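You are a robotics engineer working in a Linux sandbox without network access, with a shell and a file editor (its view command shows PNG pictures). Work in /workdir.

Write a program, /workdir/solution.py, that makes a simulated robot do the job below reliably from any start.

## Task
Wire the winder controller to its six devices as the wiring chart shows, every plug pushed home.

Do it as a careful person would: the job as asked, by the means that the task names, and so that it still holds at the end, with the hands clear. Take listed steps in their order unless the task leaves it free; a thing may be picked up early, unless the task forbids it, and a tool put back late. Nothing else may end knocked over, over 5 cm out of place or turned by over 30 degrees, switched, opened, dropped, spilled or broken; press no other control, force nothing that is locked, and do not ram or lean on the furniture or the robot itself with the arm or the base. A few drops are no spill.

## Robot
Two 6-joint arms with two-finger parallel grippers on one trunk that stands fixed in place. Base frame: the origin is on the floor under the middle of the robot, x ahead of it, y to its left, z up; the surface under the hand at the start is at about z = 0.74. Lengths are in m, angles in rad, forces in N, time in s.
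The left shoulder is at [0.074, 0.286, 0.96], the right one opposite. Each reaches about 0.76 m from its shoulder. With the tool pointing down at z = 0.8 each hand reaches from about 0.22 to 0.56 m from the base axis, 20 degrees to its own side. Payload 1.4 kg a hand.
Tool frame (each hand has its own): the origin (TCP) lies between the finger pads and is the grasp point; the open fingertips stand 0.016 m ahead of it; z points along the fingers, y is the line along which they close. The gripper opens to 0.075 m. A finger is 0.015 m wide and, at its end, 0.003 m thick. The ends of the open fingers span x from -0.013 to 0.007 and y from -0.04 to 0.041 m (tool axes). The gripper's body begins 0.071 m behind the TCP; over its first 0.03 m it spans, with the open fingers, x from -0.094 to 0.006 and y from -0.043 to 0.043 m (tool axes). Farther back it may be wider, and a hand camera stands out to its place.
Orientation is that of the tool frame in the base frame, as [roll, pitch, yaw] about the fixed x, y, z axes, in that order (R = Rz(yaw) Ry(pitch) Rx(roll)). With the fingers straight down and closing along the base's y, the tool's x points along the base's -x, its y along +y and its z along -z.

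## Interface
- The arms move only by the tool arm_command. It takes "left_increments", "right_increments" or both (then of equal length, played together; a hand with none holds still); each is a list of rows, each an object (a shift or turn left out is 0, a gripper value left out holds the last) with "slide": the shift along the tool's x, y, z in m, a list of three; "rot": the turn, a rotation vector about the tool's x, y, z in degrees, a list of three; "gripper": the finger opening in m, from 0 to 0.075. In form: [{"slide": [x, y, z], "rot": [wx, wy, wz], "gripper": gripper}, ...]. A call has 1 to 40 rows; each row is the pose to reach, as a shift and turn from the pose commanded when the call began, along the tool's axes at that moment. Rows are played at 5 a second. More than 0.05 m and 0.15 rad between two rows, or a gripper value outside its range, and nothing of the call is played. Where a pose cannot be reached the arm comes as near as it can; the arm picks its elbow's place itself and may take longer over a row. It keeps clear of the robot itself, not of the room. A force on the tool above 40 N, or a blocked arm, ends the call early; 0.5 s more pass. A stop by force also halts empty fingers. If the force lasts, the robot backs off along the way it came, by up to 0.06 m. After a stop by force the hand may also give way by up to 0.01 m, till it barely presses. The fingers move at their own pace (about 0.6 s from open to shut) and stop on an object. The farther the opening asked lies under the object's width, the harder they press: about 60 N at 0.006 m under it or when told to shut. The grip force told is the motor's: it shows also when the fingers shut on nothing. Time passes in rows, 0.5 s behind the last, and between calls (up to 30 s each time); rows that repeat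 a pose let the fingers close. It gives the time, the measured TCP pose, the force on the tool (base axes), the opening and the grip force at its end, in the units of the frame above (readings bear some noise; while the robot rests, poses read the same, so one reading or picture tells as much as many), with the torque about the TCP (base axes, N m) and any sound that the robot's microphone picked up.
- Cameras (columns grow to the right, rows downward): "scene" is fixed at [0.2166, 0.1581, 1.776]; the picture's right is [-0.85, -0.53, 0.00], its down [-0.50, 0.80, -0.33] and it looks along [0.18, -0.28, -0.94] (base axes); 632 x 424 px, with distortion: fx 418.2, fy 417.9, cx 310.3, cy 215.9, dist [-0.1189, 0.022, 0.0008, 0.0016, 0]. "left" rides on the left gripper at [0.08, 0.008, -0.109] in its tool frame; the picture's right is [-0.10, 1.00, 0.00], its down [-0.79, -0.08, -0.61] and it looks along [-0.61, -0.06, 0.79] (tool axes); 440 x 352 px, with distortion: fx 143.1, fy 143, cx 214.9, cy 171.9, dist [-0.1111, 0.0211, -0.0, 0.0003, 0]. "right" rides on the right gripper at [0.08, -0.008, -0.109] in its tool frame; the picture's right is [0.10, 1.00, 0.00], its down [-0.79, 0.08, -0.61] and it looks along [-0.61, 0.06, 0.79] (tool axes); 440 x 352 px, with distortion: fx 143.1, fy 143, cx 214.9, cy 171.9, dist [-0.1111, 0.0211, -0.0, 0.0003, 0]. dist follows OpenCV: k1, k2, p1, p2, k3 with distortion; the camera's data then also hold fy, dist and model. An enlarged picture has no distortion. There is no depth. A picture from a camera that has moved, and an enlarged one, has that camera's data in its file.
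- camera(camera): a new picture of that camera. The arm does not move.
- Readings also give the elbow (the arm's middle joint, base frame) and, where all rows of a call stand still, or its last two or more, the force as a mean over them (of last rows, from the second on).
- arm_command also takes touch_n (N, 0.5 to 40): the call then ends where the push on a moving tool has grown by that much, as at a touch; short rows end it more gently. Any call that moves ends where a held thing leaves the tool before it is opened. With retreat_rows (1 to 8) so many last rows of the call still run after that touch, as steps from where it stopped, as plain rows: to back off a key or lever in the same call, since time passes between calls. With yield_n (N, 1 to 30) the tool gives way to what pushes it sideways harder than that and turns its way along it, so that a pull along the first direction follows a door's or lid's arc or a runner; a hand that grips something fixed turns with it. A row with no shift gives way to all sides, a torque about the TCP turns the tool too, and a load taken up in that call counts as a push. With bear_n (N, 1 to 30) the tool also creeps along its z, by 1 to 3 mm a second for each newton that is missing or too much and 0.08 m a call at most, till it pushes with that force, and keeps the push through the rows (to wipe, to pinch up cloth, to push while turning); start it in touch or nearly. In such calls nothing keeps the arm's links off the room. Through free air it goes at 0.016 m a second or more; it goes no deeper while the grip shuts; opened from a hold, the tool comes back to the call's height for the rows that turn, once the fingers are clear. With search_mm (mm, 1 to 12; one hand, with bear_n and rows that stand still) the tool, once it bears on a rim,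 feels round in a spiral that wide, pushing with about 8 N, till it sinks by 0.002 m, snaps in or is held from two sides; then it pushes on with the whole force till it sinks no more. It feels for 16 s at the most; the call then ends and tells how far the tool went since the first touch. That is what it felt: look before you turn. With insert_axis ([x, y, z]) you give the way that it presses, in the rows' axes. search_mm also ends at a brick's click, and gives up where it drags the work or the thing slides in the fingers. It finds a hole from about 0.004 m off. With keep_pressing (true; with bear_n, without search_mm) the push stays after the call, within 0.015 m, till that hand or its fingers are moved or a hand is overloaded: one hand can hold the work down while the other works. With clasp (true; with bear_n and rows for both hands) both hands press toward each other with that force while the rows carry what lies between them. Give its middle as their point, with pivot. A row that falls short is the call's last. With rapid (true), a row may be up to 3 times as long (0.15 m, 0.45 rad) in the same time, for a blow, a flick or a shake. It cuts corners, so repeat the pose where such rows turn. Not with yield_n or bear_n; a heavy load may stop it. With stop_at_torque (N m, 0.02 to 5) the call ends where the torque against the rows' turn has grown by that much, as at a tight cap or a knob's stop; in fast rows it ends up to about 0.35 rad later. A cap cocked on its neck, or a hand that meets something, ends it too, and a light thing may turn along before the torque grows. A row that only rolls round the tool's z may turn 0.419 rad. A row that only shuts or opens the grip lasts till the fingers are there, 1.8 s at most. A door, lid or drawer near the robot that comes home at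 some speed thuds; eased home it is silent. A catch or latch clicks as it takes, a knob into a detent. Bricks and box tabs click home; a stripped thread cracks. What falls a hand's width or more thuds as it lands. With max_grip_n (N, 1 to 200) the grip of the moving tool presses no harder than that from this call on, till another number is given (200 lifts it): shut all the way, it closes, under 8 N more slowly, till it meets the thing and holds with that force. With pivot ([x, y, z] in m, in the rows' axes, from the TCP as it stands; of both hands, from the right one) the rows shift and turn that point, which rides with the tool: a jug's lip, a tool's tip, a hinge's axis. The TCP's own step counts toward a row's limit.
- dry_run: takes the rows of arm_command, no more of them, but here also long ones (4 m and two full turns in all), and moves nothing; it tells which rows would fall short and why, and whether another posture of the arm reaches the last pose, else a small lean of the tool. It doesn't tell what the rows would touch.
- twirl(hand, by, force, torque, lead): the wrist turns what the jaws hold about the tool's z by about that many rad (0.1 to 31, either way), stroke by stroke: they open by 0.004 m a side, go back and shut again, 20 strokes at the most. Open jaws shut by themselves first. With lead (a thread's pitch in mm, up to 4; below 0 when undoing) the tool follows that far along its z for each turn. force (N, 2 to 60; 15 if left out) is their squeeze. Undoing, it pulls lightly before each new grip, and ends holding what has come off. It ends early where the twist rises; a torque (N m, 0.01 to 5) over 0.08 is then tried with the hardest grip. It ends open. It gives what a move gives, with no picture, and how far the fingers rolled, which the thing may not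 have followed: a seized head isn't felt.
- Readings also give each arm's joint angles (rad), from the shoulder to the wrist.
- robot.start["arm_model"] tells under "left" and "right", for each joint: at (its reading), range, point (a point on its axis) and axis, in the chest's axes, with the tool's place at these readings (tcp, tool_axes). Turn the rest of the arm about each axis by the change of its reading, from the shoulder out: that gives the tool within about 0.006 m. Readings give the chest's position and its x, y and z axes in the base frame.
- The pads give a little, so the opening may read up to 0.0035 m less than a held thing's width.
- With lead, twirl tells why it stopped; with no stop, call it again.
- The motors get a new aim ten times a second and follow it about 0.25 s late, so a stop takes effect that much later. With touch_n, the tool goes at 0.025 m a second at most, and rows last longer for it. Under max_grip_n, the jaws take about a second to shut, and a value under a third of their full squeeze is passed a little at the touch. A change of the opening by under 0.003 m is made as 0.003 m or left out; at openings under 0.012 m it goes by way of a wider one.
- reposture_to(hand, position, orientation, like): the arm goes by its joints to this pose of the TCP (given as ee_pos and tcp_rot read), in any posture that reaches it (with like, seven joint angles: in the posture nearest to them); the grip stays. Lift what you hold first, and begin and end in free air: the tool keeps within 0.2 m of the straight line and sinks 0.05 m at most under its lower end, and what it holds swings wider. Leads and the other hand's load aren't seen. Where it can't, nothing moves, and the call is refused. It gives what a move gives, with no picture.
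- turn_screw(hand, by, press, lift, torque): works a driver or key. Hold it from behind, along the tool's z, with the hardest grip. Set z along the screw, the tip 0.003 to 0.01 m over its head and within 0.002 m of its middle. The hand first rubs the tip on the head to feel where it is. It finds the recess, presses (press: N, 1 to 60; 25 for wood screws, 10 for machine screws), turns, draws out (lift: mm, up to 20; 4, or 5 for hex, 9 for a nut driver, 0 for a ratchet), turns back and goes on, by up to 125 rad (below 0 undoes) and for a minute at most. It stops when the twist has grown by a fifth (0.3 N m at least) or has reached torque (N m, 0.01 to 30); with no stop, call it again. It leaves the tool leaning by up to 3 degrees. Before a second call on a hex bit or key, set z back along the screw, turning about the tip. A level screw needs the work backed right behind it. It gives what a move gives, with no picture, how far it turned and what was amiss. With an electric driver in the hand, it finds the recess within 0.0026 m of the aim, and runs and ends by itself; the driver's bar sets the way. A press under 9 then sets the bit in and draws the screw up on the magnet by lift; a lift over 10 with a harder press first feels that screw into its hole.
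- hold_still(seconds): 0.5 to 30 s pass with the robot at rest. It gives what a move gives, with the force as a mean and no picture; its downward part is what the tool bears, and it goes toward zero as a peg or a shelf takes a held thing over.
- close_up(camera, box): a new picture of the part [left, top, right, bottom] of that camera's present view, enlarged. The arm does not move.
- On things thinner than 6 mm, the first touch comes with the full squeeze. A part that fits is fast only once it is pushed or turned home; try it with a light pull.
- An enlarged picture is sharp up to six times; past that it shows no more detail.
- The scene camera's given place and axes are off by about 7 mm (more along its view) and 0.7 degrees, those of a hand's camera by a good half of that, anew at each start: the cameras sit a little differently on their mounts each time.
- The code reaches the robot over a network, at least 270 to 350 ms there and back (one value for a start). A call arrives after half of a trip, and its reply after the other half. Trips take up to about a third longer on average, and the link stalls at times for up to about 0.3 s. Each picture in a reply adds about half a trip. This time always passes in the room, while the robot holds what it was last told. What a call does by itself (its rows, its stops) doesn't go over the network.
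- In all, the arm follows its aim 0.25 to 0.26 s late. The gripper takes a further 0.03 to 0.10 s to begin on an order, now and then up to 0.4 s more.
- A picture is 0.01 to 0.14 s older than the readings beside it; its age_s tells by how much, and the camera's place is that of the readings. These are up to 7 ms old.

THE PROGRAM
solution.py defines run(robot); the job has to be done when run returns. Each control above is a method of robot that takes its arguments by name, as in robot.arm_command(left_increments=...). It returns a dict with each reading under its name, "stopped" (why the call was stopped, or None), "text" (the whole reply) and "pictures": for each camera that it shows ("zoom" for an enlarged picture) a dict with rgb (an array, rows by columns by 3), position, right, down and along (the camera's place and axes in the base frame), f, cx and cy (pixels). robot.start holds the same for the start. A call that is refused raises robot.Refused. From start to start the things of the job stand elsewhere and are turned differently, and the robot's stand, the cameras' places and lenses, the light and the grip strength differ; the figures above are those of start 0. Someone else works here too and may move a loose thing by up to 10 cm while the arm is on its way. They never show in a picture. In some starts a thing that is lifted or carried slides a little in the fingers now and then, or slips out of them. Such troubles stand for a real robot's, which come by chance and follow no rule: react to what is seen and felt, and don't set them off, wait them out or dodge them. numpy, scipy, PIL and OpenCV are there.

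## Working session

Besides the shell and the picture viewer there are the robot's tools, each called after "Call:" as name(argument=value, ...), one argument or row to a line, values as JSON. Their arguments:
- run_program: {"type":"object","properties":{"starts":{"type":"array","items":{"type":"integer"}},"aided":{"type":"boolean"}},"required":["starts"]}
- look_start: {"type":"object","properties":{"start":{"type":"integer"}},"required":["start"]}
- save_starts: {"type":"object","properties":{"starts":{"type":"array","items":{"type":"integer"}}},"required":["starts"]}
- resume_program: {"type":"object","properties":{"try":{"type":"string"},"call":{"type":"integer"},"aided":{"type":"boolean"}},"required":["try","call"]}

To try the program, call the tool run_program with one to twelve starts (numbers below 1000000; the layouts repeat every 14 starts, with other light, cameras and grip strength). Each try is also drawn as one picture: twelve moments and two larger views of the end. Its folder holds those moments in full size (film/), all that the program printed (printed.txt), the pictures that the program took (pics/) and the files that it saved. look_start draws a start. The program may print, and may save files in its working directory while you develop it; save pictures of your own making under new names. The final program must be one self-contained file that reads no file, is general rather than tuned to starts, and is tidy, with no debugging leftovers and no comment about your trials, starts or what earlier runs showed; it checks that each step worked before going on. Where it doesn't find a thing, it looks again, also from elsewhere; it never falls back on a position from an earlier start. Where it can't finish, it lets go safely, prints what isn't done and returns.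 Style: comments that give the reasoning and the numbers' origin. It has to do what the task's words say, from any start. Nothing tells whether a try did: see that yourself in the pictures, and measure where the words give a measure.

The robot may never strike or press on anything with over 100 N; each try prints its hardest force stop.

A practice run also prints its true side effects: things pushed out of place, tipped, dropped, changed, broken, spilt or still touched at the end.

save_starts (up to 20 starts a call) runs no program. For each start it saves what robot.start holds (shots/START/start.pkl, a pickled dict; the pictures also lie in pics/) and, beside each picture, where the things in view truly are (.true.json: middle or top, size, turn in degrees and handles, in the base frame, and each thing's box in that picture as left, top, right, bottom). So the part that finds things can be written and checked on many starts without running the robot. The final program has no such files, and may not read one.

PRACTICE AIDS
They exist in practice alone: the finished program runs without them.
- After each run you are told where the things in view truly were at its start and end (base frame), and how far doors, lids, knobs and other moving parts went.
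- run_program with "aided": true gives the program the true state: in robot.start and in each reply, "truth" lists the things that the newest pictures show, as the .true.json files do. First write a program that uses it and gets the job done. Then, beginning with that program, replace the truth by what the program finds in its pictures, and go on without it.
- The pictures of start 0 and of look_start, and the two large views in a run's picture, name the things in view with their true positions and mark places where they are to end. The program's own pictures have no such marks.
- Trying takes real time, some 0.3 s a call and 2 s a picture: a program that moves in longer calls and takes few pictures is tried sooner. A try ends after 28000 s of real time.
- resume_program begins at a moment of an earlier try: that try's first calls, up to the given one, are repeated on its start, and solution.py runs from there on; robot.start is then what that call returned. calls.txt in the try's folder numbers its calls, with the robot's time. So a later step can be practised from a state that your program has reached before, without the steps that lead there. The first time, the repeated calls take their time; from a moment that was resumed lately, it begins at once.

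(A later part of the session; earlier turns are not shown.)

```bash
cd /workdir; ls -R runs/002_start0 | head -50; cat runs/002_start0/calls.txt; python3 -c "
import cv2,glob,numpy as np
f=sorted(glob.glob('runs/002_start0/pics/*zoom*.png'));a=[cv2.imread(x) for x in f]
a.append(a[0]*0)
cv2.imwrite('v/a.png',np.vstack([np.hstack(a[0:2]),np.hstack(a[2:4]),np.hstack(a[4:6])]))"
```

```text
runs/002_start0:
calls.txt
film
film.png
pics
printed.txt
solution.py

runs/002_start0/film:
00_0s.png
01_0s.png
02_0s.png
03_0s.png
04_0s.png
05_0s.png
06_3s.png
07_3s.png
08_3s.png
09_3s.png
10_3s.png
11_3s.png

runs/002_start0/pics:
000_left.json
000_left.png
000_right.json
000_right.png
000_scene.json
000_scene.png
001_zoom.json
001_zoom.png
002_zoom.json
002_zoom.png
003_zoom.json
003_zoom.png
004_zoom.json
004_zoom.png
005_zoom.json
005_zoom.png
1 0.2 s close_up
2 0.7 s close_up
3 1.2 s close_up
4 1.8 s close_up
5 2.6 s close_up
```

View /workdir/v/a.png

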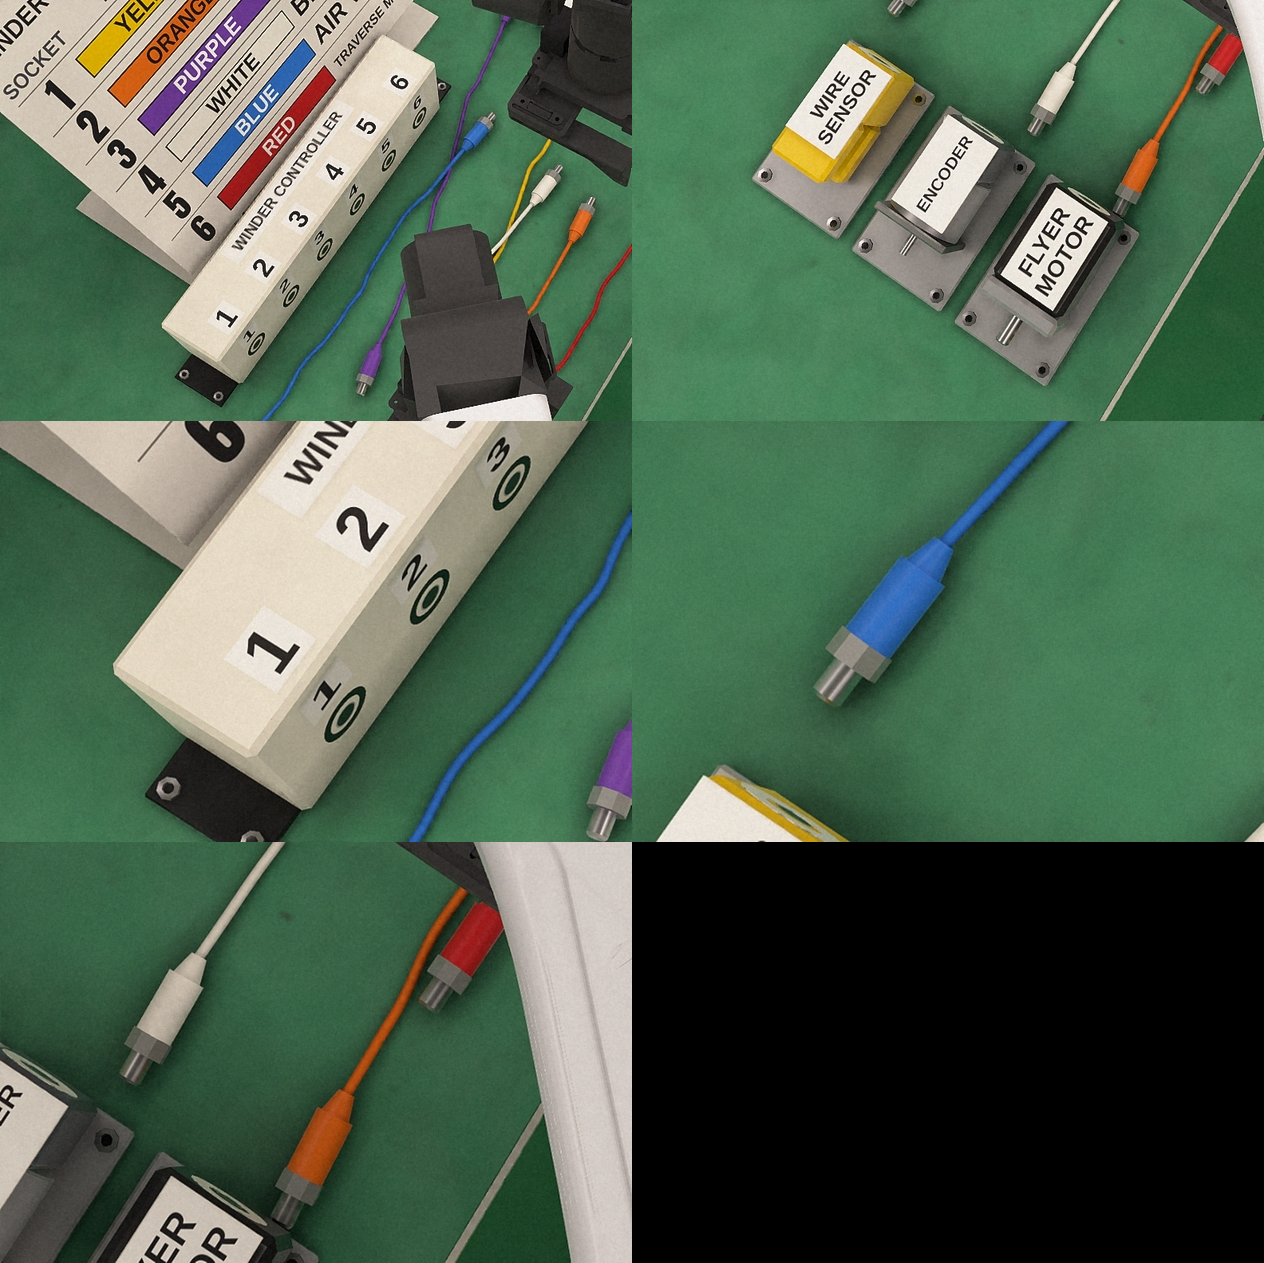

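View /workdir/runs/002_start0/film.png

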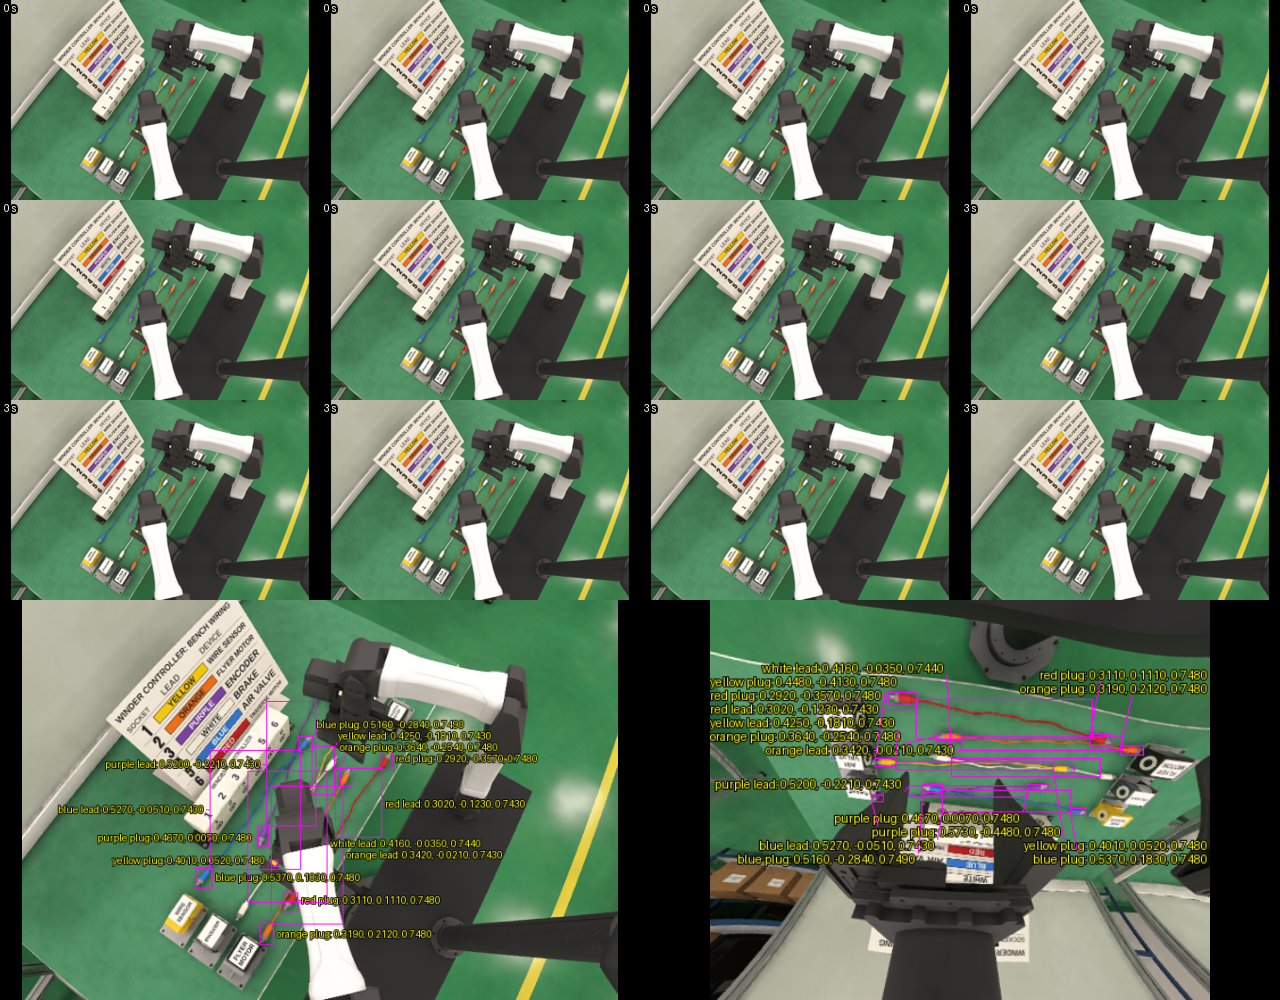

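```bash
cd /workdir; mkdir -p dev; cat > dev/lib0.py <<'E'
import pickle, time, math
import numpy as np, cv2
from scipy.spatial.transform import Rotation as Rot
np.set_printoptions(precision=4, suppress=True, linewidth=160)
Z=np.array([0,0,1.])
def unit(v): v=np.asarray(v,float); return v/np.linalg.norm(v)
def rv(v): return cv2.Rodrigues(np.asarray(v,float).reshape(3,1))[0]
def logR(R): return Rot.from_matrix(R).as_rotvec()
def toolR(head,tilt):
    h=np.array([math.cos(head),math.sin(head),0]); z=math.sin(tilt)*h-math.cos(tilt)*Z; x=-math.cos(tilt)*h-math.sin(tilt)*Z
    return np.column_stack([x,np.cross(z,x),z])
class Kin:
    def __init__(s,start,side):
        m=start['arm_model'][side]; k=[0,1,3,4,5,6]
        C=np.array(start['chest axes']).T; c=np.array(start['chest position'])
        s.q0=np.array(m['at'])[k]; s.rng=np.array(m['range'])[k]
        s.pt=np.array(m['point'])[k]@C.T+c; s.ax=np.array([unit(a) for a in np.array(m['axis'])[k]@C.T])
        s.p0=C@np.array(m['tcp'])+c; s.R0=C@np.array(m['tool_axes']).T
    def fk(s,q,jac=False):
        R=np.eye(3); t=np.zeros(3); A=[];P=[]
        for i in range(6):
            A.append(R@s.ax[i]);P.append(R@s.pt[i]+t)
            Ri=rv(s.ax[i]*(q[i]-s.q0[i])); t=t+R@(s.pt[i]-Ri@s.pt[i]); R=R@Ri
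        p=R@s.p0+t; Rt=R@s.R0
        if jac:
            A=np.array(A);P=np.array(P)
            return p,Rt,np.vstack([np.cross(A,p-P).T,A.T]),P
        return p,Rt
    def ik(s,p,R,q=None,n=60):
        q=s.q0.copy() if q is None else q.copy()
        for _ in range(n):
            a,B,J,_p=s.fk(q,True); e=np.r_[p-a,0.3*logR(R@B.T)]; J[3:]*=0.3
            if np.linalg.norm(e)<1e-4: break
            d=np.linalg.solve(J.T@J+1e-4*np.eye(6),J.T@e); d*=min(1,0.4/np.abs(d).max())
            q=np.clip(q+d,s.rng[:,0],s.rng[:,1])
        return q,np.linalg.norm(e)
def rays(pic,uv):
    uv=np.asarray(uv,float).reshape(-1,1,2)
    K=np.array([[pic['f'],0,pic['cx']],[0,pic.get('fy',pic['f']),pic['cy']],[0,0,1]])
    n=cv2.undistortPoints(uv,K,np.array(pic.get('dist',np.zeros(5)),float)).reshape(-1,2)
    return np.c_[n,np.ones(len(n))]@np.array([pic['right'],pic['down'],pic['along']])
def onplane(pic,uv,z):
    d=rays(pic,uv); o=np.array(pic['position']); return o+d*((z-o[2])/d[:,2])[:,None]
def proj(pic,P):
    c=(np.asarray(P,float).reshape(-1,3)-pic['position'])@np.array([pic['right'],pic['down'],pic['along']]).T
    K=np.array([[pic['f'],0,pic['cx']],[0,pic.get('fy',pic['f']),pic['cy']],[0,0,1]])
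    return cv2.projectPoints(c,np.zeros(3),np.zeros(3),K,np.array(pic.get('dist',np.zeros(5)),float))[0].reshape(-1,2)
E
cat > dev/t1.py <<'E'
import sys; sys.path.insert(0,'dev')
from lib0 import *
import json
st=pickle.load(open('shots/0/start.pkl','rb'))
z=json.load(open('runs/002_start0/pics/001_zoom.json'))
for h in (0.765,0.77,0.78): print(onplane(z,[[256,343],[291,295],[324,248],[356,203],[388,160],[419,117]],h))
print('bottom front',onplane(z,[[243,381],[440,105]],0.74))
for h in (0.80,0.81,0.82): print('top front',onplane(z,[[218,363],[436,63],[162,325]],h))
z=json.load(open('runs/002_start0/pics/002_zoom.json'))
print('dev',onplane(z,[[870-632,50],[980-632,122],[1092-632,195]],0.77))
for side in ('left','right'):
  K=Kin(st,side)
  for head in (90,0,-90):
    for tilt in (0,20,35):
        print(side,head,tilt)
        for x in np.arange(0.65,0.14,-0.05):
            row=''
            for y in np.arange(0.3,-0.51,-0.05):
                q0=K.q0.copy()
                q,e=K.ik(np.array([x,y,0.755]),toolR(np.radians(head),np.radians(tilt)),q0)
                m=np.min(np.minimum(q-K.rng[:,0],K.rng[:,1]-q))
                row+=' .' if e>1e-3 else ' %d'%min(9,int(m*10))
            print('%.2f'%x,row)
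E
python3 dev/t1.py > v/t1.txt; head -33 v/t1.txt; tail -n +34 v/t1.txt | pr -3 -t -w 150 -l 72
```

```text
[[ 0.5917  0.0395  0.765 ]
 [ 0.5917 -0.0226  0.765 ]
 [ 0.5929 -0.0848  0.765 ]
 [ 0.5937 -0.1465  0.765 ]
 [ 0.5932 -0.2083  0.765 ]
 [ 0.5936 -0.2714  0.765 ]]
[[ 0.5898  0.0401  0.77  ]
 [ 0.5899 -0.0218  0.77  ]
 [ 0.5911 -0.0836  0.77  ]
 [ 0.5919 -0.145   0.77  ]
 [ 0.5913 -0.2064  0.77  ]
 [ 0.5917 -0.2692  0.77  ]]
[[ 0.5861  0.0412  0.78  ]
 [ 0.5862 -0.02    0.78  ]
 [ 0.5873 -0.0812  0.78  ]
 [ 0.5881 -0.142   0.78  ]
 [ 0.5876 -0.2028  0.78  ]
 [ 0.588  -0.265   0.78  ]]
bottom front [[ 0.5878  0.0773  0.74  ]
 [ 0.5909 -0.308   0.74  ]]
top front [[ 0.5985  0.0803  0.8   ]
 [ 0.6018 -0.323   0.8   ]
 [ 0.6707  0.0783  0.8   ]]
top front [[ 0.5946  0.0811  0.81  ]
 [ 0.5978 -0.3181  0.81  ]
 [ 0.666   0.0791  0.81  ]]
top front [[ 0.5907  0.0819  0.82  ]
 [ 0.5939 -0.3131  0.82  ]
 [ 0.6614  0.0799  0.82  ]]
dev [[0.5413 0.2329 0.77  ]
 [0.4435 0.2314 0.77  ]
 [0.3474 0.2298 0.77  ]]
left 90 0
0.65  . . . . . . . . . . . . . . . . .		  0.65	. . . . . . . . . . . . . . . . .	    0.65  . . . . . . . . . . . . . . . . .
0.60  . . . . . . . . . . . . . . . . .		  0.60	. . . . . . . . . . . . . . . . .	    0.60  . . . . . . . . . . . . . . . . .
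0.55  5 4 3 2 1 0 . . . . . . . . . . .		  0.55	5 5 4 3 . . . . . . . . . . . . .	    0.55  . . . . . . . . . . . . 1 . . . .
0.50  5 4 3 2 1 0 . . . . . . . . . . .		  0.50	5 6 6 6 4 2 . . . . . . . . . . .	    0.50  . . . . . . . . 3 4 5 5 5 5 5 4 3
0.45  6 4 3 2 1 0 . . . . . . . . . . .		  0.45	6 7 8 7 6 5 3 . . . . . . . . . .	    0.45  . . . . . . 3 5 6 6 7 7 7 7 7 6 6
0.40  6 4 3 1 0 . . . . . . . . . . . .		  0.40	6 7 8 8 8 7 5 3 . . . . . . . . .	    0.40  . . . . . 3 5 6 7 8 8 9 9 9 8 8 7
0.35  6 4 2 1 . . . . . . . . . . . . .		  0.35	6 8 9 9 9 8 7 5 2 . . . . . . . .	    0.35  . . . . 3 5 7 8 9 9 9 9 9 9 9 9 9
0.30  5 4 2 0 . . . . . . . . . . . . .		  0.30	5 6 7 8 9 9 8 6 4 . . . . . . . .	    0.30  . . . 2 5 7 8 9 9 9 8 7 7 7 8 9 9
0.25  3 3 2 . . . . . . . . . . . . . .		  0.25	3 4 5 6 8 9 8 7 5 2 . . . . . . .	    0.25  . . . 4 6 8 9 9 8 7 6 5 5 5 6 7 8
0.20  1 1 1 . . . . . . . . . . . . . .		  0.20	1 2 3 5 7 9 9 8 6 4 . . . . . . .	    0.20  . . 2 5 7 8 9 8 7 5 4 3 3 3 4 5 7
0.15  0 . . . . . . . . . . . . . . . .		  0.15	0 1 2 4 6 8 9 8 7 5 . . . . . . .	    0.15  . . 3 6 8 8 9 7 5 4 2 1 1 1 2 4 5
left 90 20					  left -90 20					    right 0 20
0.65  . . . . . . . . . . . . . . . . .		  0.65	. . . . . . . . . . . . . . . . .	    0.65  . . . . . . . . . . . . . . . . .
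0.60  . . . . . . . . . . . . . . . . .		  0.60	. . . . . . . . . . . . . . . . .	    0.60  . . . . . . . . . 6 8 8 8 8 8 6 .
0.55  4 3 2 1 . . . . . . . . . . . . .		  0.55	4 5 5 5 5 3 . . . . . . . . . . .	    0.55  . . . . . . . 7 8 9 9 9 9 9 9 9 8
0.50  4 3 2 1 0 . . . . . . . . . . . .		  0.50	4 5 6 8 7 7 6 . . . . . . . . . .	    0.50  . . . . . 4 8 9 9 9 9 9 9 9 9 9 9
0.45  4 3 1 0 . . . . . . . . . . . . .		  0.45	4 5 7 8 9 9 8 7 5 . . . . . . . .	    0.45  . . . . 4 7 9 9 9 9 9 9 9 9 9 9 9
0.40  4 2 1 0 . . . . . . . . . . . . .		  0.40	4 5 7 8 9 9 9 9 8 4 . . . . . . .	    0.40  . . . . 7 9 9 9 9 9 9 8 8 8 8 9 9
0.35  4 2 0 . . . . . . . . . . . . . .		  0.35	4 6 7 8 9 9 9 9 9 7 . . . . . . .	    0.35  . . . 6 8 9 9 9 9 7 6 6 6 6 6 7 9
0.30  4 2 0 . . . . . . . . . . . . . .		  0.30	4 5 5 6 7 9 9 9 9 9 7 . . . . . .	    0.30  . . . 7 8 9 9 9 7 6 4 4 3 4 4 6 7
0.25  3 1 . . . . . . . . . . . . . . .		  0.25	3 3 3 4 5 7 9 9 9 9 8 . . . . . .	    0.25  . . 4 7 9 9 9 7 6 4 3 2 1 2 3 4 6
0.20  1 0 . . . . . . . . . . . . . . .		  0.20	1 1 2 3 4 6 8 9 9 9 9 5 . . . . .	    0.20  . . 5 7 8 8 8 6 4 3 1 0 0 0 1 3 4
0.15  0 . . . . . . . . . . . . . . . .		  0.15	0 . 0 1 3 5 7 9 9 9 9 7 . . . . .	    0.15  . . 5 6 6 7 7 6 4 2 0 . . . 0 2 4
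left 90 35					  left -90 35					    right 0 35
0.65  . . . . . . . . . . . . . . . . .		  0.65	. . . . . . . . . . . . . . . . .	    0.65  . . . . . . . . 5 8 9 9 9 9 9 8 5
0.60  . . . . . . . . . . . . . . . . .		  0.60	. . . . . . . . . . . . . . . . .	    0.60  . . . . . . 5 8 9 9 9 9 9 9 9 9 9
0.55  3 2 0 . . . . . . . . . . . . . .		  0.55	3 4 5 7 7 7 6 . . . . . . . . . .	    0.55  . . . . . 7 9 9 9 9 9 9 9 9 9 9 9
0.50  3 1 0 . . . . . . . . . . . . . .		  0.50	3 4 6 7 8 9 9 9 5 . . . . . . . .	    0.50  . . . . 6 9 9 9 9 9 9 9 9 9 9 9 9
0.45  3 1 0 . . . . . . . . . . . . . .		  0.45	3 4 6 7 9 9 9 9 9 7 . . . . . . .	    0.45  . . . 4 9 9 9 9 9 9 8 7 7 7 8 9 9
0.40  2 1 . . . . . . . . . . . . . . .		  0.40	2 4 6 8 9 9 9 9 9 9 6 . . . . . .	    0.40  . . . 8 9 9 9 9 8 7 6 5 5 5 6 7 8
0.35  2 0 . . . . . . . . . . . . . . .		  0.35	2 4 6 7 8 9 9 9 9 9 9 4 . . . . .	    0.35  . . 4 9 9 9 9 8 6 5 4 3 3 3 4 5 6
0.30  1 . . . . . . . . . . . . . . . .		  0.30	1 4 5 5 6 7 8 9 9 9 9 8 . . . . .	    0.30  . . 6 9 9 9 9 7 5 3 2 1 1 1 2 3 5
0.25  1 . . . . . . . . . . . . . . . .		  0.25	1 3 3 3 4 5 6 8 9 9 9 9 4 . . . .	    0.25  . . 6 8 8 9 8 6 4 2 1 . . . 1 2 4
0.20  0 . . . . . . . . . . . . . . . .		  0.20	0 1 1 1 2 3 5 7 9 9 9 9 7 . . . .	    0.20  . . 6 7 7 7 8 5 3 1 . . . . . 1 3
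0.15  . . . . . . . . . . . . . . . . .		  0.15	. . . . 1 2 4 6 8 9 9 9 8 . . . .	    0.15  . . 5 5 5 5 6 5 3 1 . . . . . 1 3
left 0 0					  right 90 0					    right -90 0
0.65  . . . . . . . . . . . . . . . . .		  0.65	. . . . . . . . . . . . . . . . .	    0.65  . . . . . . . . . . . . . . . . .
0.60  . . . . . . . . . . . . . . . . .		  0.60	. . . . . . . . . . . . . . . . .	    0.60  . . . . . . . . . . . . . . . . .
0.55  2 1 . . . . . . . . . . . . . . .		  0.55	. . . . . . . . . 3 4 5 5 4 3 2 1	    0.55  . . . . . . . 0 1 2 3 4 5 5 4 3 .
0.50  5 5 5 4 3 . . . . . . . . . . . .		  0.50	. . . . . . . 2 4 6 6 6 5 4 3 2 1	    0.50  . . . . . . . 0 1 2 3 4 5 6 6 6 4
0.45  7 7 7 6 6 5 3 . . . . . . . . . .		  0.45	. . . . . . 3 5 6 7 8 7 6 4 3 2 1	    0.45  . . . . . . . 0 1 2 3 4 6 7 8 7 6
0.40  9 9 8 8 7 6 5 3 . . . . . . . . .		  0.40	. . . . . 3 5 7 8 8 8 7 6 4 3 1 0	    0.40  . . . . . . . . 0 1 3 4 6 7 8 8 8
0.35  9 9 9 9 9 8 7 5 3 . . . . . . . .		  0.35	. . . . 2 5 7 8 9 9 9 8 6 4 2 1 .	    0.35  . . . . . . . . . 1 2 4 6 8 9 9 9
0.30  7 7 8 9 9 9 8 7 5 2 . . . . . . .		  0.30	. . . . 4 6 8 9 9 8 7 6 5 4 2 0 .	    0.30  . . . . . . . . . 0 2 4 5 6 7 8 9
0.25  5 5 6 7 8 9 9 8 6 4 . . . . . . .		  0.25	. . . 2 5 7 8 9 8 7 5 4 3 3 2 . .	    0.25  . . . . . . . . . . 2 3 3 4 5 7 8
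0.20  3 3 4 5 6 8 9 8 7 5 2 . . . . . .		  0.20	. . . 4 6 8 9 9 7 5 4 2 1 1 1 . .	    0.20  . . . . . . . . . . 1 1 1 2 4 5 7
0.15  1 1 2 4 5 7 9 8 8 6 4 . . . . . .		  0.15	. . . 4 7 8 9 8 6 4 2 1 0 . . . .	    0.15  . . . . . . . . . . . . 0 1 2 4 6
left 0 20					  right 90 20					    right -90 20
0.65  . . . . . . . . . . . . . . . . .		  0.65	. . . . . . . . . . . . . . . . .	    0.65  . . . . . . . . . . . . . . . . .
0.60  8 8 8 6 . . . . . . . . . . . . .		  0.60	. . . . . . . . . . . . . . . . .	    0.60  . . . . . . . . . . . . . . . . .
0.55  9 9 9 9 8 7 . . . . . . . . . . .		  0.55	. . . . . . . 3 5 5 5 5 4 3 2 1 .	    0.55  . . . . . . . . . 1 2 3 4 5 5 5 5
0.50  9 9 9 9 9 9 8 4 . . . . . . . . .		  0.50	. . . . . . 6 7 7 8 6 5 4 3 2 1 0	    0.50  . . . . . . . . 0 1 2 3 4 5 6 8 7
0.45  9 9 9 9 9 9 9 7 4 . . . . . . . .		  0.45	. . . . 4 7 8 9 9 8 7 5 4 3 1 0 .	    0.45  . . . . . . . . . 0 1 3 4 5 7 8 9
0.40  8 8 8 9 9 9 9 9 7 . . . . . . . .		  0.40	. . . 4 8 9 9 9 9 8 7 5 4 2 1 0 .	    0.40  . . . . . . . . . 0 1 2 4 5 7 8 9
0.35  6 6 6 7 9 9 9 9 8 6 . . . . . . .		  0.35	. . . 7 9 9 9 9 9 8 7 6 4 2 0 . .	    0.35  . . . . . . . . . . 0 2 4 6 7 8 9
0.30  3 4 4 6 7 9 9 9 9 7 . . . . . . .		  0.30	. . 7 9 9 9 9 9 7 6 5 5 4 2 0 . .	    0.30  . . . . . . . . . . 0 2 4 5 5 6 7
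0.25  1 2 3 4 5 7 9 9 9 7 4 . . . . . .		  0.25	. . 8 9 9 9 9 7 5 4 3 3 3 1 . . .	    0.25  . . . . . . . . . . . 1 3 3 3 4 5
0.20  0 0 1 3 4 6 8 8 8 7 5 . . . . . .		  0.20	. 5 9 9 9 9 8 6 4 3 2 1 1 0 . . .	    0.20  . . . . . . . . . . . 0 1 1 2 3 4
0.15  . . 0 2 4 6 7 7 6 6 5 . . . . . .		  0.15	. 7 9 9 9 9 7 5 3 1 0 . 0 . . . .	    0.15  . . . . . . . . . . . . 0 . 0 1 3
left 0 35					  right 90 35					    right -90 35
0.65  9 9 9 8 5 . . . . . . . . . . . .		  0.65	. . . . . . . . . . . . . . . . .	    0.65  . . . . . . . . . . . . . . . . .
0.60  9 9 9 9 9 8 5 . . . . . . . . . .		  0.60	. . . . . . . . . . . . . . . . .	    0.60  . . . . . . . . . . . . . . . . .
0.55  9 9 9 9 9 9 9 7 . . . . . . . . .		  0.55	. . . . . . 6 7 7 7 5 4 3 2 0 . .	    0.55  . . . . . . . . . . 0 2 3 4 5 7 7
0.50  9 9 9 9 9 9 9 9 7 . . . . . . . .		  0.50	. . . . 5 8 9 9 8 7 6 4 3 1 0 . .	    0.50  . . . . . . . . . . 0 1 3 4 6 7 8
0.45  7 7 8 9 9 9 9 9 9 5 . . . . . . .		  0.45	. . . 7 9 9 9 9 9 7 6 4 3 1 0 . .	    0.45  . . . . . . . . . . 0 1 3 4 6 7 9
0.40  5 5 6 7 8 9 9 9 9 8 . . . . . . .		  0.40	. . 6 9 9 9 9 9 9 8 6 4 2 1 . . .	    0.40  . . . . . . . . . . . 1 2 4 6 8 9
0.35  3 3 4 5 6 8 9 9 9 9 5 . . . . . .		  0.35	. 4 9 9 9 9 9 9 8 7 6 4 2 0 . . .	    0.35  . . . . . . . . . . . 0 2 4 6 7 8
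0.30  1 1 2 3 5 7 9 9 9 9 6 . . . . . .		  0.30	. 8 9 9 9 9 8 7 6 5 5 4 1 . . . .	    0.30  . . . . . . . . . . . . 1 4 5 5 6
0.25  . . 1 2 4 6 8 9 8 8 6 . . . . . .		  0.25	4 9 9 9 9 8 6 5 4 3 3 3 1 . . . .	    0.25  . . . . . . . . . . . . 1 3 3 3 4
0.20  . . . 1 3 5 8 7 7 7 6 . . . . . .		  0.20	7 9 9 9 9 7 5 3 2 1 1 1 0 . . . .	    0.20  . . . . . . . . . . . . 0 1 1 1 2
0.15  . . . 1 3 5 6 5 5 5 5 . . . . . .		  0.15	8 9 9 9 8 6 4 2 1 . . . . . . . .	    0.15  . . . . . . . . . . . . . . . . 1
left -90 0					  right 0 0
```

```bash
cd /workdir; cat >> dev/lib0.py <<'E'
class Arm:
    def __init__(s,robot,side,start=None):
        s.r=robot; s.side=side; st=robot.start
        s.read(st); s.cp=s.p.copy(); s.cR=s.R.copy()
    def read(s,r):
        s.last=r
        s.p=np.array(r[s.side+'_ee_pos']); s.R=Rot.from_euler('xyz',r[s.side+'_tcp_rot']).as_matrix()
        s.F=np.array(r[s.side+'_wrist_force']); s.w=r[s.side+'_gripper_width']; s.q=np.array(r[s.side+'_joint angles'])[[0,1,3,4,5,6]]
    def go(s,p=None,R=None,g=None,step=0.03,rstep=0.12,hold=0,verbose=False,**kw):
        p=s.cp if p is None else np.array(p,float); R=s.cR if R is None else R
        d=s.cR.T@(p-s.cp); w=logR(s.cR.T@R)
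        n=max(1,int(np.ceil(max(np.linalg.norm(d)/step,np.linalg.norm(w)/rstep))))
        rows=[dict(slide=list(d*k/n),rot=list(np.degrees(w)*k/n)) for k in list(range(1,n+1))+[n]*hold]
        if g is not None:
            for x in rows: x['gripper']=g
        t=time.time()
        r=s.r.arm_command(**{s.side+'_increments':rows},**kw)
        s.read(r); s.cp=p.copy(); s.cR=R.copy()
        print(s.side,'t',r['time'],'n',n,'cmd',p,'err',(s.p-p)*1000,'rerr',np.degrees(logR(s.R@R.T)).round(2),'F',s.F,'w',s.w,r['stopped'],'real %.1f'%(time.time()-t))
        if verbose or r['stopped']: print(r['text'],list(r['pictures']))
        return r
E
cat > solution.py <<'E'
import sys,os
print(os.getcwd(), os.listdir('.'))
sys.path.insert(0,'/workdir/dev')
from lib0 import *
rad=np.radians
def run(robot):
    L=Arm(robot,'left'); A=Arm(robot,'right')
    L.go([0.3,0.35,1.0],verbose=True)
    A.go([0.42,-0.15,0.9],toolR(0,rad(35)))
    A.go([0.50,-0.15,0.80],toolR(0,rad(35)))
    t=time.time();robot.camera(camera='right');print(time.time()-t)
    t=time.time();r=robot.close_up(camera='right',box=[140,80,300,208]);print(time.time()-t)
    A.go([0.53,-0.145,0.78],toolR(0,rad(35)),g=0.016)
    robot.camera(camera='right')
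    r=robot.close_up(camera='right',box=[165,120,275,208])
    robot.camera(camera='scene')
    A.go([0.42,-0.15,0.9],toolR(0,rad(35)),g=0.04)
    A.go([0.292,-0.357,0.85],toolR(rad(-92),rad(30)))
    robot.camera(camera='right')
    A.go([0.292,-0.357,0.79],toolR(rad(-92),rad(30)))
    robot.camera(camera='right')
    r=robot.close_up(camera='right',box=[140,100,300,228])
    robot.camera(camera='scene')
E
```

```text
(no output)
```

Call:
run_program(
  starts=[0],
  aided=true,
)

```text
start 0: the program ran to its end; ended at 20 s after 16 calls; force stops 0; side effects: none; picture: runs/003_start0/film.png
truly, at the start (base frame, m): orange lead middle [0.342, -0.021, 0.743]; orange plug middle [0.319, 0.212, 0.748], turned 5.0 degrees; orange plug middle [0.364, -0.254, 0.748], turned -174.0 degrees; purple lead middle [0.52, -0.221, 0.743]; purple plug middle [0.467, 0.007, 0.748], turned 13.0 degrees; purple plug middle [0.573, -0.448, 0.748], turned -167.0 degrees; yellow lead middle [0.425, -0.181, 0.743]; yellow plug middle [0.401, 0.052, 0.748], turned 6.0 degrees; yellow plug middle [0.448, -0.413, 0.748], turned -175.0 degrees; red lead middle [0.302, -0.123, 0.743]; red plug middle [0.311, 0.111, 0.748], turned -2.0 degrees; red plug middle [0.292, -0.357, 0.748], turned 178.0 degrees; blue lead middle [0.527, -0.051, 0.743]; blue plug middle [0.537, 0.183, 0.748], turned -3.0 degrees; blue plug middle [0.516, -0.284, 0.749], turned 175.0 degrees; white lead middle [0.416, -0.035, 0.744]
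truly, at the end (base frame, m): orange lead middle [0.342, -0.021, 0.743]; orange plug middle [0.319, 0.212, 0.748], turned 5.0 degrees; orange plug middle [0.364, -0.254, 0.748], turned -174.0 degrees; purple lead middle [0.52, -0.221, 0.743]; purple plug middle [0.467, 0.007, 0.748], turned 13.0 degrees; purple plug middle [0.573, -0.448, 0.748], turned -167.0 degrees; yellow lead middle [0.425, -0.181, 0.743]; yellow plug middle [0.401, 0.052, 0.748], turned 6.0 degrees; yellow plug middle [0.448, -0.413, 0.748], turned -175.0 degrees; red lead middle [0.302, -0.123, 0.743]; red plug middle [0.311, 0.111, 0.748], turned -2.0 degrees; red plug middle [0.292, -0.357, 0.748], turned 178.0 degrees; blue lead middle [0.527, -0.051, 0.743]; blue plug middle [0.537, 0.183, 0.748], turned -3.0 degrees; blue plug middle [0.516, -0.284, 0.749], turned 175.0 degrees; white lead middle [0.416, -0.035, 0.744]
/workdir/runs/003_start0 ['.link', 'solution.py', 'printed.txt', 'pics']
left t 2.9 n 11 cmd [0.3  0.35 1.  ] err [-3.8 -0.6  0.8] rerr [0.41 0.4  0.23] F [-2.9 -2.1 -1.7] w 0.0751 None real 4.2
time: 2.9
left_ee_pos: [0.2962, 0.3494, 1.0008]
left_tcp_rot: [3.136, 0.005, 3.14]
left_wrist_force: [-2.9, -2.1, -1.7]
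left_torque: [0.0, -0.04, 0.09]
left_gripper_width: 0.0751
left_gripper_force: 0.0
left_joint angles: [-0.173, 0.044, 0.0, 1.698, 1.395, 1.574, -0.175]
left_elbow: [0.091, 0.3049, 1.2239]
right_ee_pos: [0.319, -0.2325, 1.0216]
right_tcp_rot: [3.133, 0.003, -3.141]
right_wrist_force: [0.2, -0.4, 1.2]
right_torque: [-0.02, 0.01, -0.02]
right_gripper_width: 0.0751
right_gripper_force: 0.0
right_joint angles: [0.215, 0.154, 0.0, 1.494, 1.491, 1.564, 0.215]
right_elbow: [0.119, -0.287, 1.221]
left joints allow a turn about the tool's z of: [1.92, -2.269]
chest position: [0.0, -0.0002, 0.9601]
chest axes: [[1.0, 0.0, 0.0], [0.0, 1.0, 0.0], [0.0, 0.0, 1.0]] []
right t 5.0 n 6 cmd [ 0.42 -0.15  0.9 ] err [0.9 1.1 6.2] rerr [ 0.31 -0.41  0.42] F [ 1.7 -0.3  3.1] w 0.0751 None real 3.2
right t 6.9 n 5 cmd [ 0.5  -0.15  0.8 ] err [-3.8  1.4  1. ] rerr [-0.07  0.22 -0.37] F [-6.2 -1.3  1. ] w 0.0751 None real 3.4
1.3410658836364746
1.6234219074249268
right t 9.2 n 2 cmd [ 0.53  -0.145  0.78 ] err [-0.4  2.2  3.8] rerr [ 0.07 -0.58 -0.27] F [-6.7 -2.4  2.8] w 0.0158 None real 2.2
right t 13.0 n 6 cmd [ 0.42 -0.15  0.9 ] err [ 3.  -0.8 -1.3] rerr [ 0.02 -0.01  0.28] F [ 2.6  1.3 -1.2] w 0.04 None real 3.4
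right t 16.7 n 14 cmd [ 0.292 -0.357  0.85 ] err [4.  1.4 1.6] rerr [-0.21 -0.62  0.65] F [0.5 0.1 1.8] w 0.04 None real 5.1
right t 18.6 n 2 cmd [ 0.292 -0.357  0.79 ] err [3.5 0.2 1.2] rerr [-0.21 -0.42  0.37] F [0.6 0.3 2.4] w 0.04 None real 2.0
```

```bash
cd /workdir; cat > dev/mont.py <<'E'
import sys,cv2,numpy as np,os
# mont.py out cols width files...
out,cols,w=sys.argv[1],int(sys.argv[2]),int(sys.argv[3]); a=[]
for f in sys.argv[4:]:
    im=cv2.imread(f); h=int(w*0.8); s=min(w/im.shape[1],h/im.shape[0]); im=cv2.resize(im,None,fx=s,fy=s,interpolation=cv2.INTER_AREA if s<1 else cv2.INTER_CUBIC)
    c=np.zeros((h,w,3),np.uint8); c[:im.shape[0],:im.shape[1]]=im[:h,:w]; cv2.putText(c,os.path.basename(f)[:-4],(3,14),0,0.5,(255,255,0),1); a.append(c)
while len(a)%cols: a.append(a[0]*0)
cv2.imwrite(out,np.vstack([np.hstack(a[i:i+cols]) for i in range(0,len(a),cols)]))
E
ls runs/003_start0/pics; python3 dev/mont.py v/a.png 3 520 $(ls runs/003_start0/pics/*.png | tail -n +4)
```

```text
000_left.json
000_left.png
000_right.json
000_right.png
000_scene.json
000_scene.png
005_right.json
005_right.png
006_zoom.json
006_zoom.png
008_right.json
008_right.png
009_zoom.json
009_zoom.png
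010_scene.json
010_scene.png
014_right.json
014_right.png
016_right.json
016_right.png
017_zoom.json
017_zoom.png
018_scene.json
018_scene.png
```

View /workdir/v/a.png

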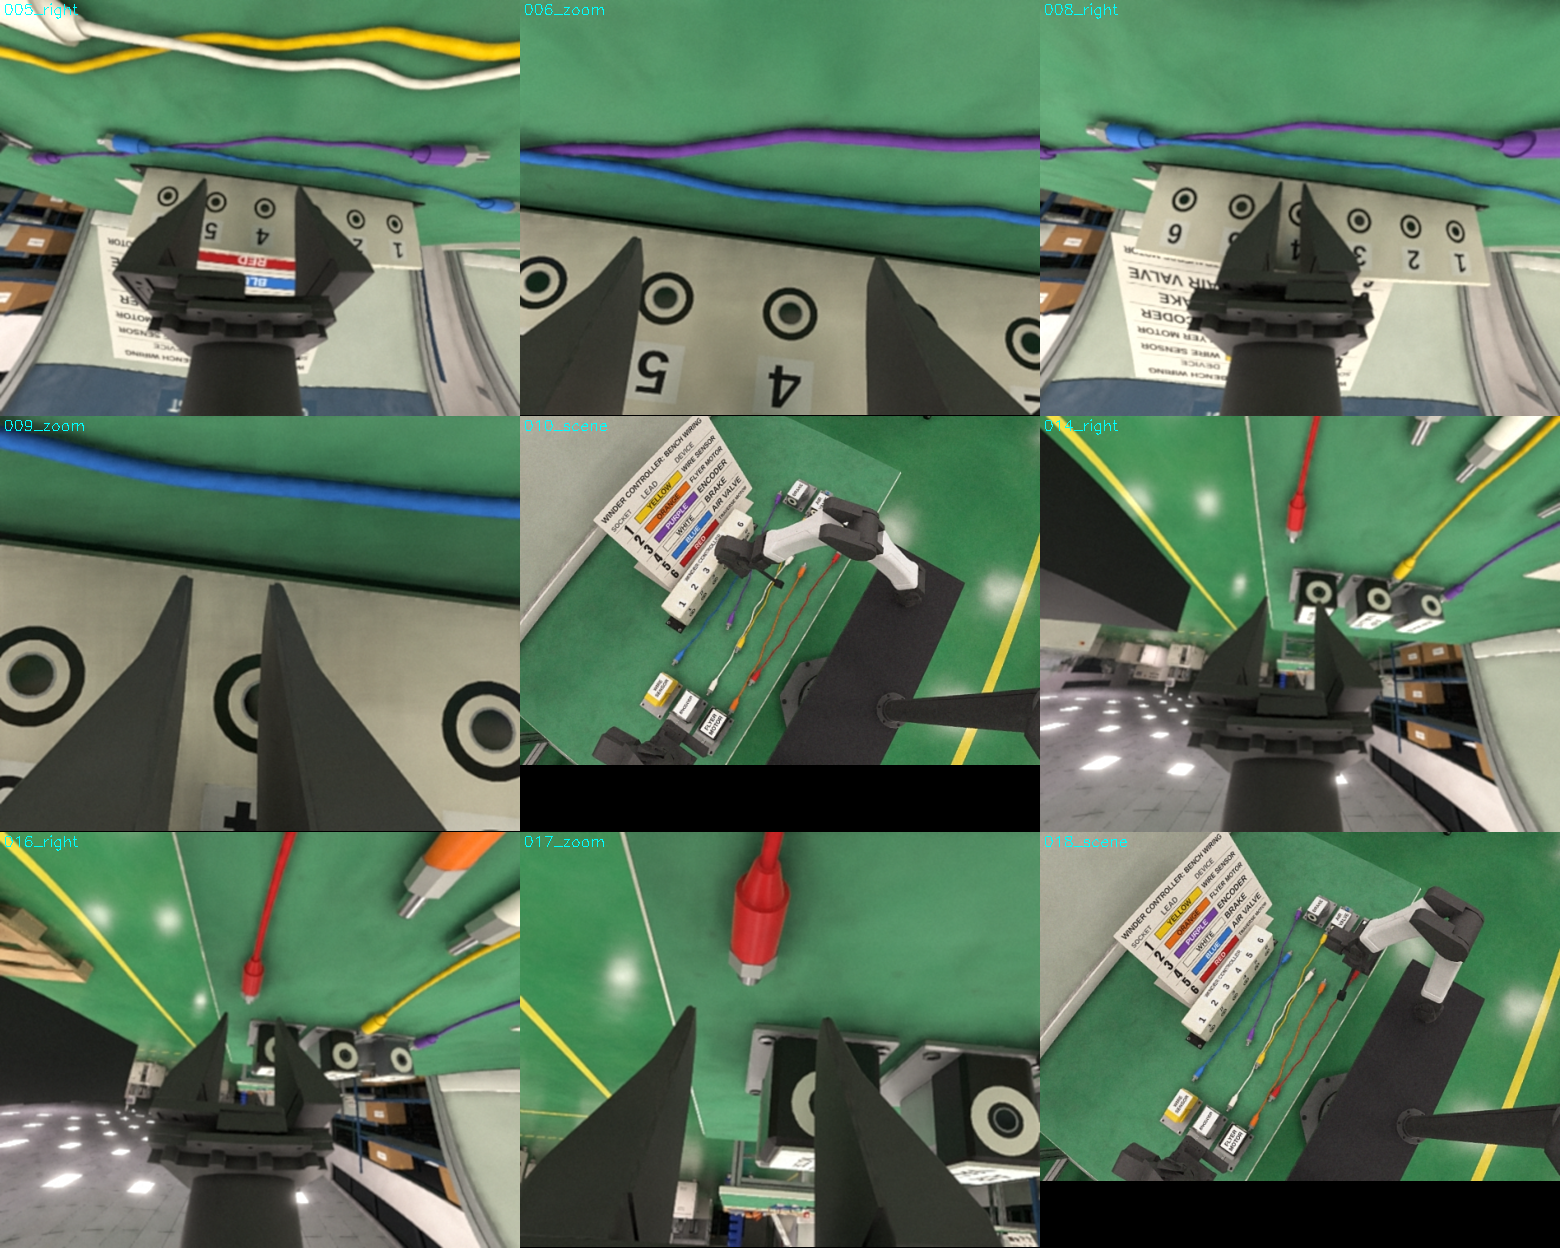

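```bash
cd /workdir; cat >> dev/lib0.py <<'E'
LOG=[]
def snap(robot,arm,box=None,tag=''):
    cam=arm if isinstance(arm,str) else arm.side
    r=robot.camera(camera=cam) if box is None else robot.close_up(camera=cam,box=[float(b) for b in box])
    pic=list(r['pictures'].values())[0]
    LOG.append(dict(pic=pic,tag=tag,cam=cam,truth=r.get('truth'),**({} if isinstance(arm,str) else dict(p=arm.p,R=arm.R,q=arm.q,w=arm.w,cp=arm.cp,cR=arm.cR))))
    return pic
def savelog(): pickle.dump(LOG,open('log.pkl','wb'))
def boxat(pic,P,zoom):
    u,v=proj(pic,P)[0]; h,w=pic['rgb'].shape[:2]
    return [u-w/zoom/2,v-h/zoom/2,u+w/zoom/2,v+h/zoom/2]
E
cat > solution.py <<'E'
import sys,os
sys.path.insert(0,'/workdir/dev')
from lib0 import *
rad=np.radians
def run(robot):
    L=Arm(robot,'left'); A=Arm(robot,'right')
    pickle.dump(robot.start,open('start.pkl','wb'))
    def views(a,lst):
        for x,y,z,h,t in lst:
            a.go([x,y,z],toolR(rad(h),rad(t)),g=0.075,step=0.045,rstep=0.14)
            snap(robot,a)
            snap(robot,a,[110,60,330,236])
    L.go([0.25,0.45,1.0],step=0.045)
    views(A,[(0.40,-0.1,0.95,0,0),(0.45,-0.1,0.86,0,20),(0.48,-0.02,0.82,0,35),(0.53,-0.145,0.78,0,40)])
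    snap(robot,A,[185,150,255,206],'sock')
    views(A,[(0.5,-0.26,0.80,0,30),(0.5,-0.26,0.83,0,10),(0.45,-0.25,0.85,-45,20),(0.42,-0.35,0.85,-90,0),(0.42,-0.38,0.82,-90,20),(0.44,-0.40,0.785,-90,40)])
    snap(robot,A,[185,150,255,206],'sock')
    views(A,[(0.52,-0.38,0.82,-90,20),(0.3,-0.36,0.82,-90,10),(0.3,-0.15,0.9,0,0),(0.35,-0.05,0.86,90,30)])
    A.go([0.3,-0.2,0.95],toolR(0,0),step=0.045)
    views(L,[(0.40,0.15,0.95,0,0),(0.48,0.04,0.84,0,30),(0.53,0.03,0.79,0,40),(0.45,0.12,0.86,45,20),(0.44,0.15,0.85,90,0),(0.44,0.18,0.80,90,20),(0.53,0.18,0.80,90,20),(0.34,0.18,0.80,90,20),(0.35,0.12,0.9,0,0)])
    # side view of the right gripper
    L.go([0.35,0.1,0.95],toolR(rad(-90),rad(45)))
    A.go([0.35,-0.1,0.86],toolR(0,0),g=0.03)
    snap(robot,L,tag='side'); snap(robot,L,[110,60,330,236],tag='side')
    savelog()
E
```

```text
(no output)
```

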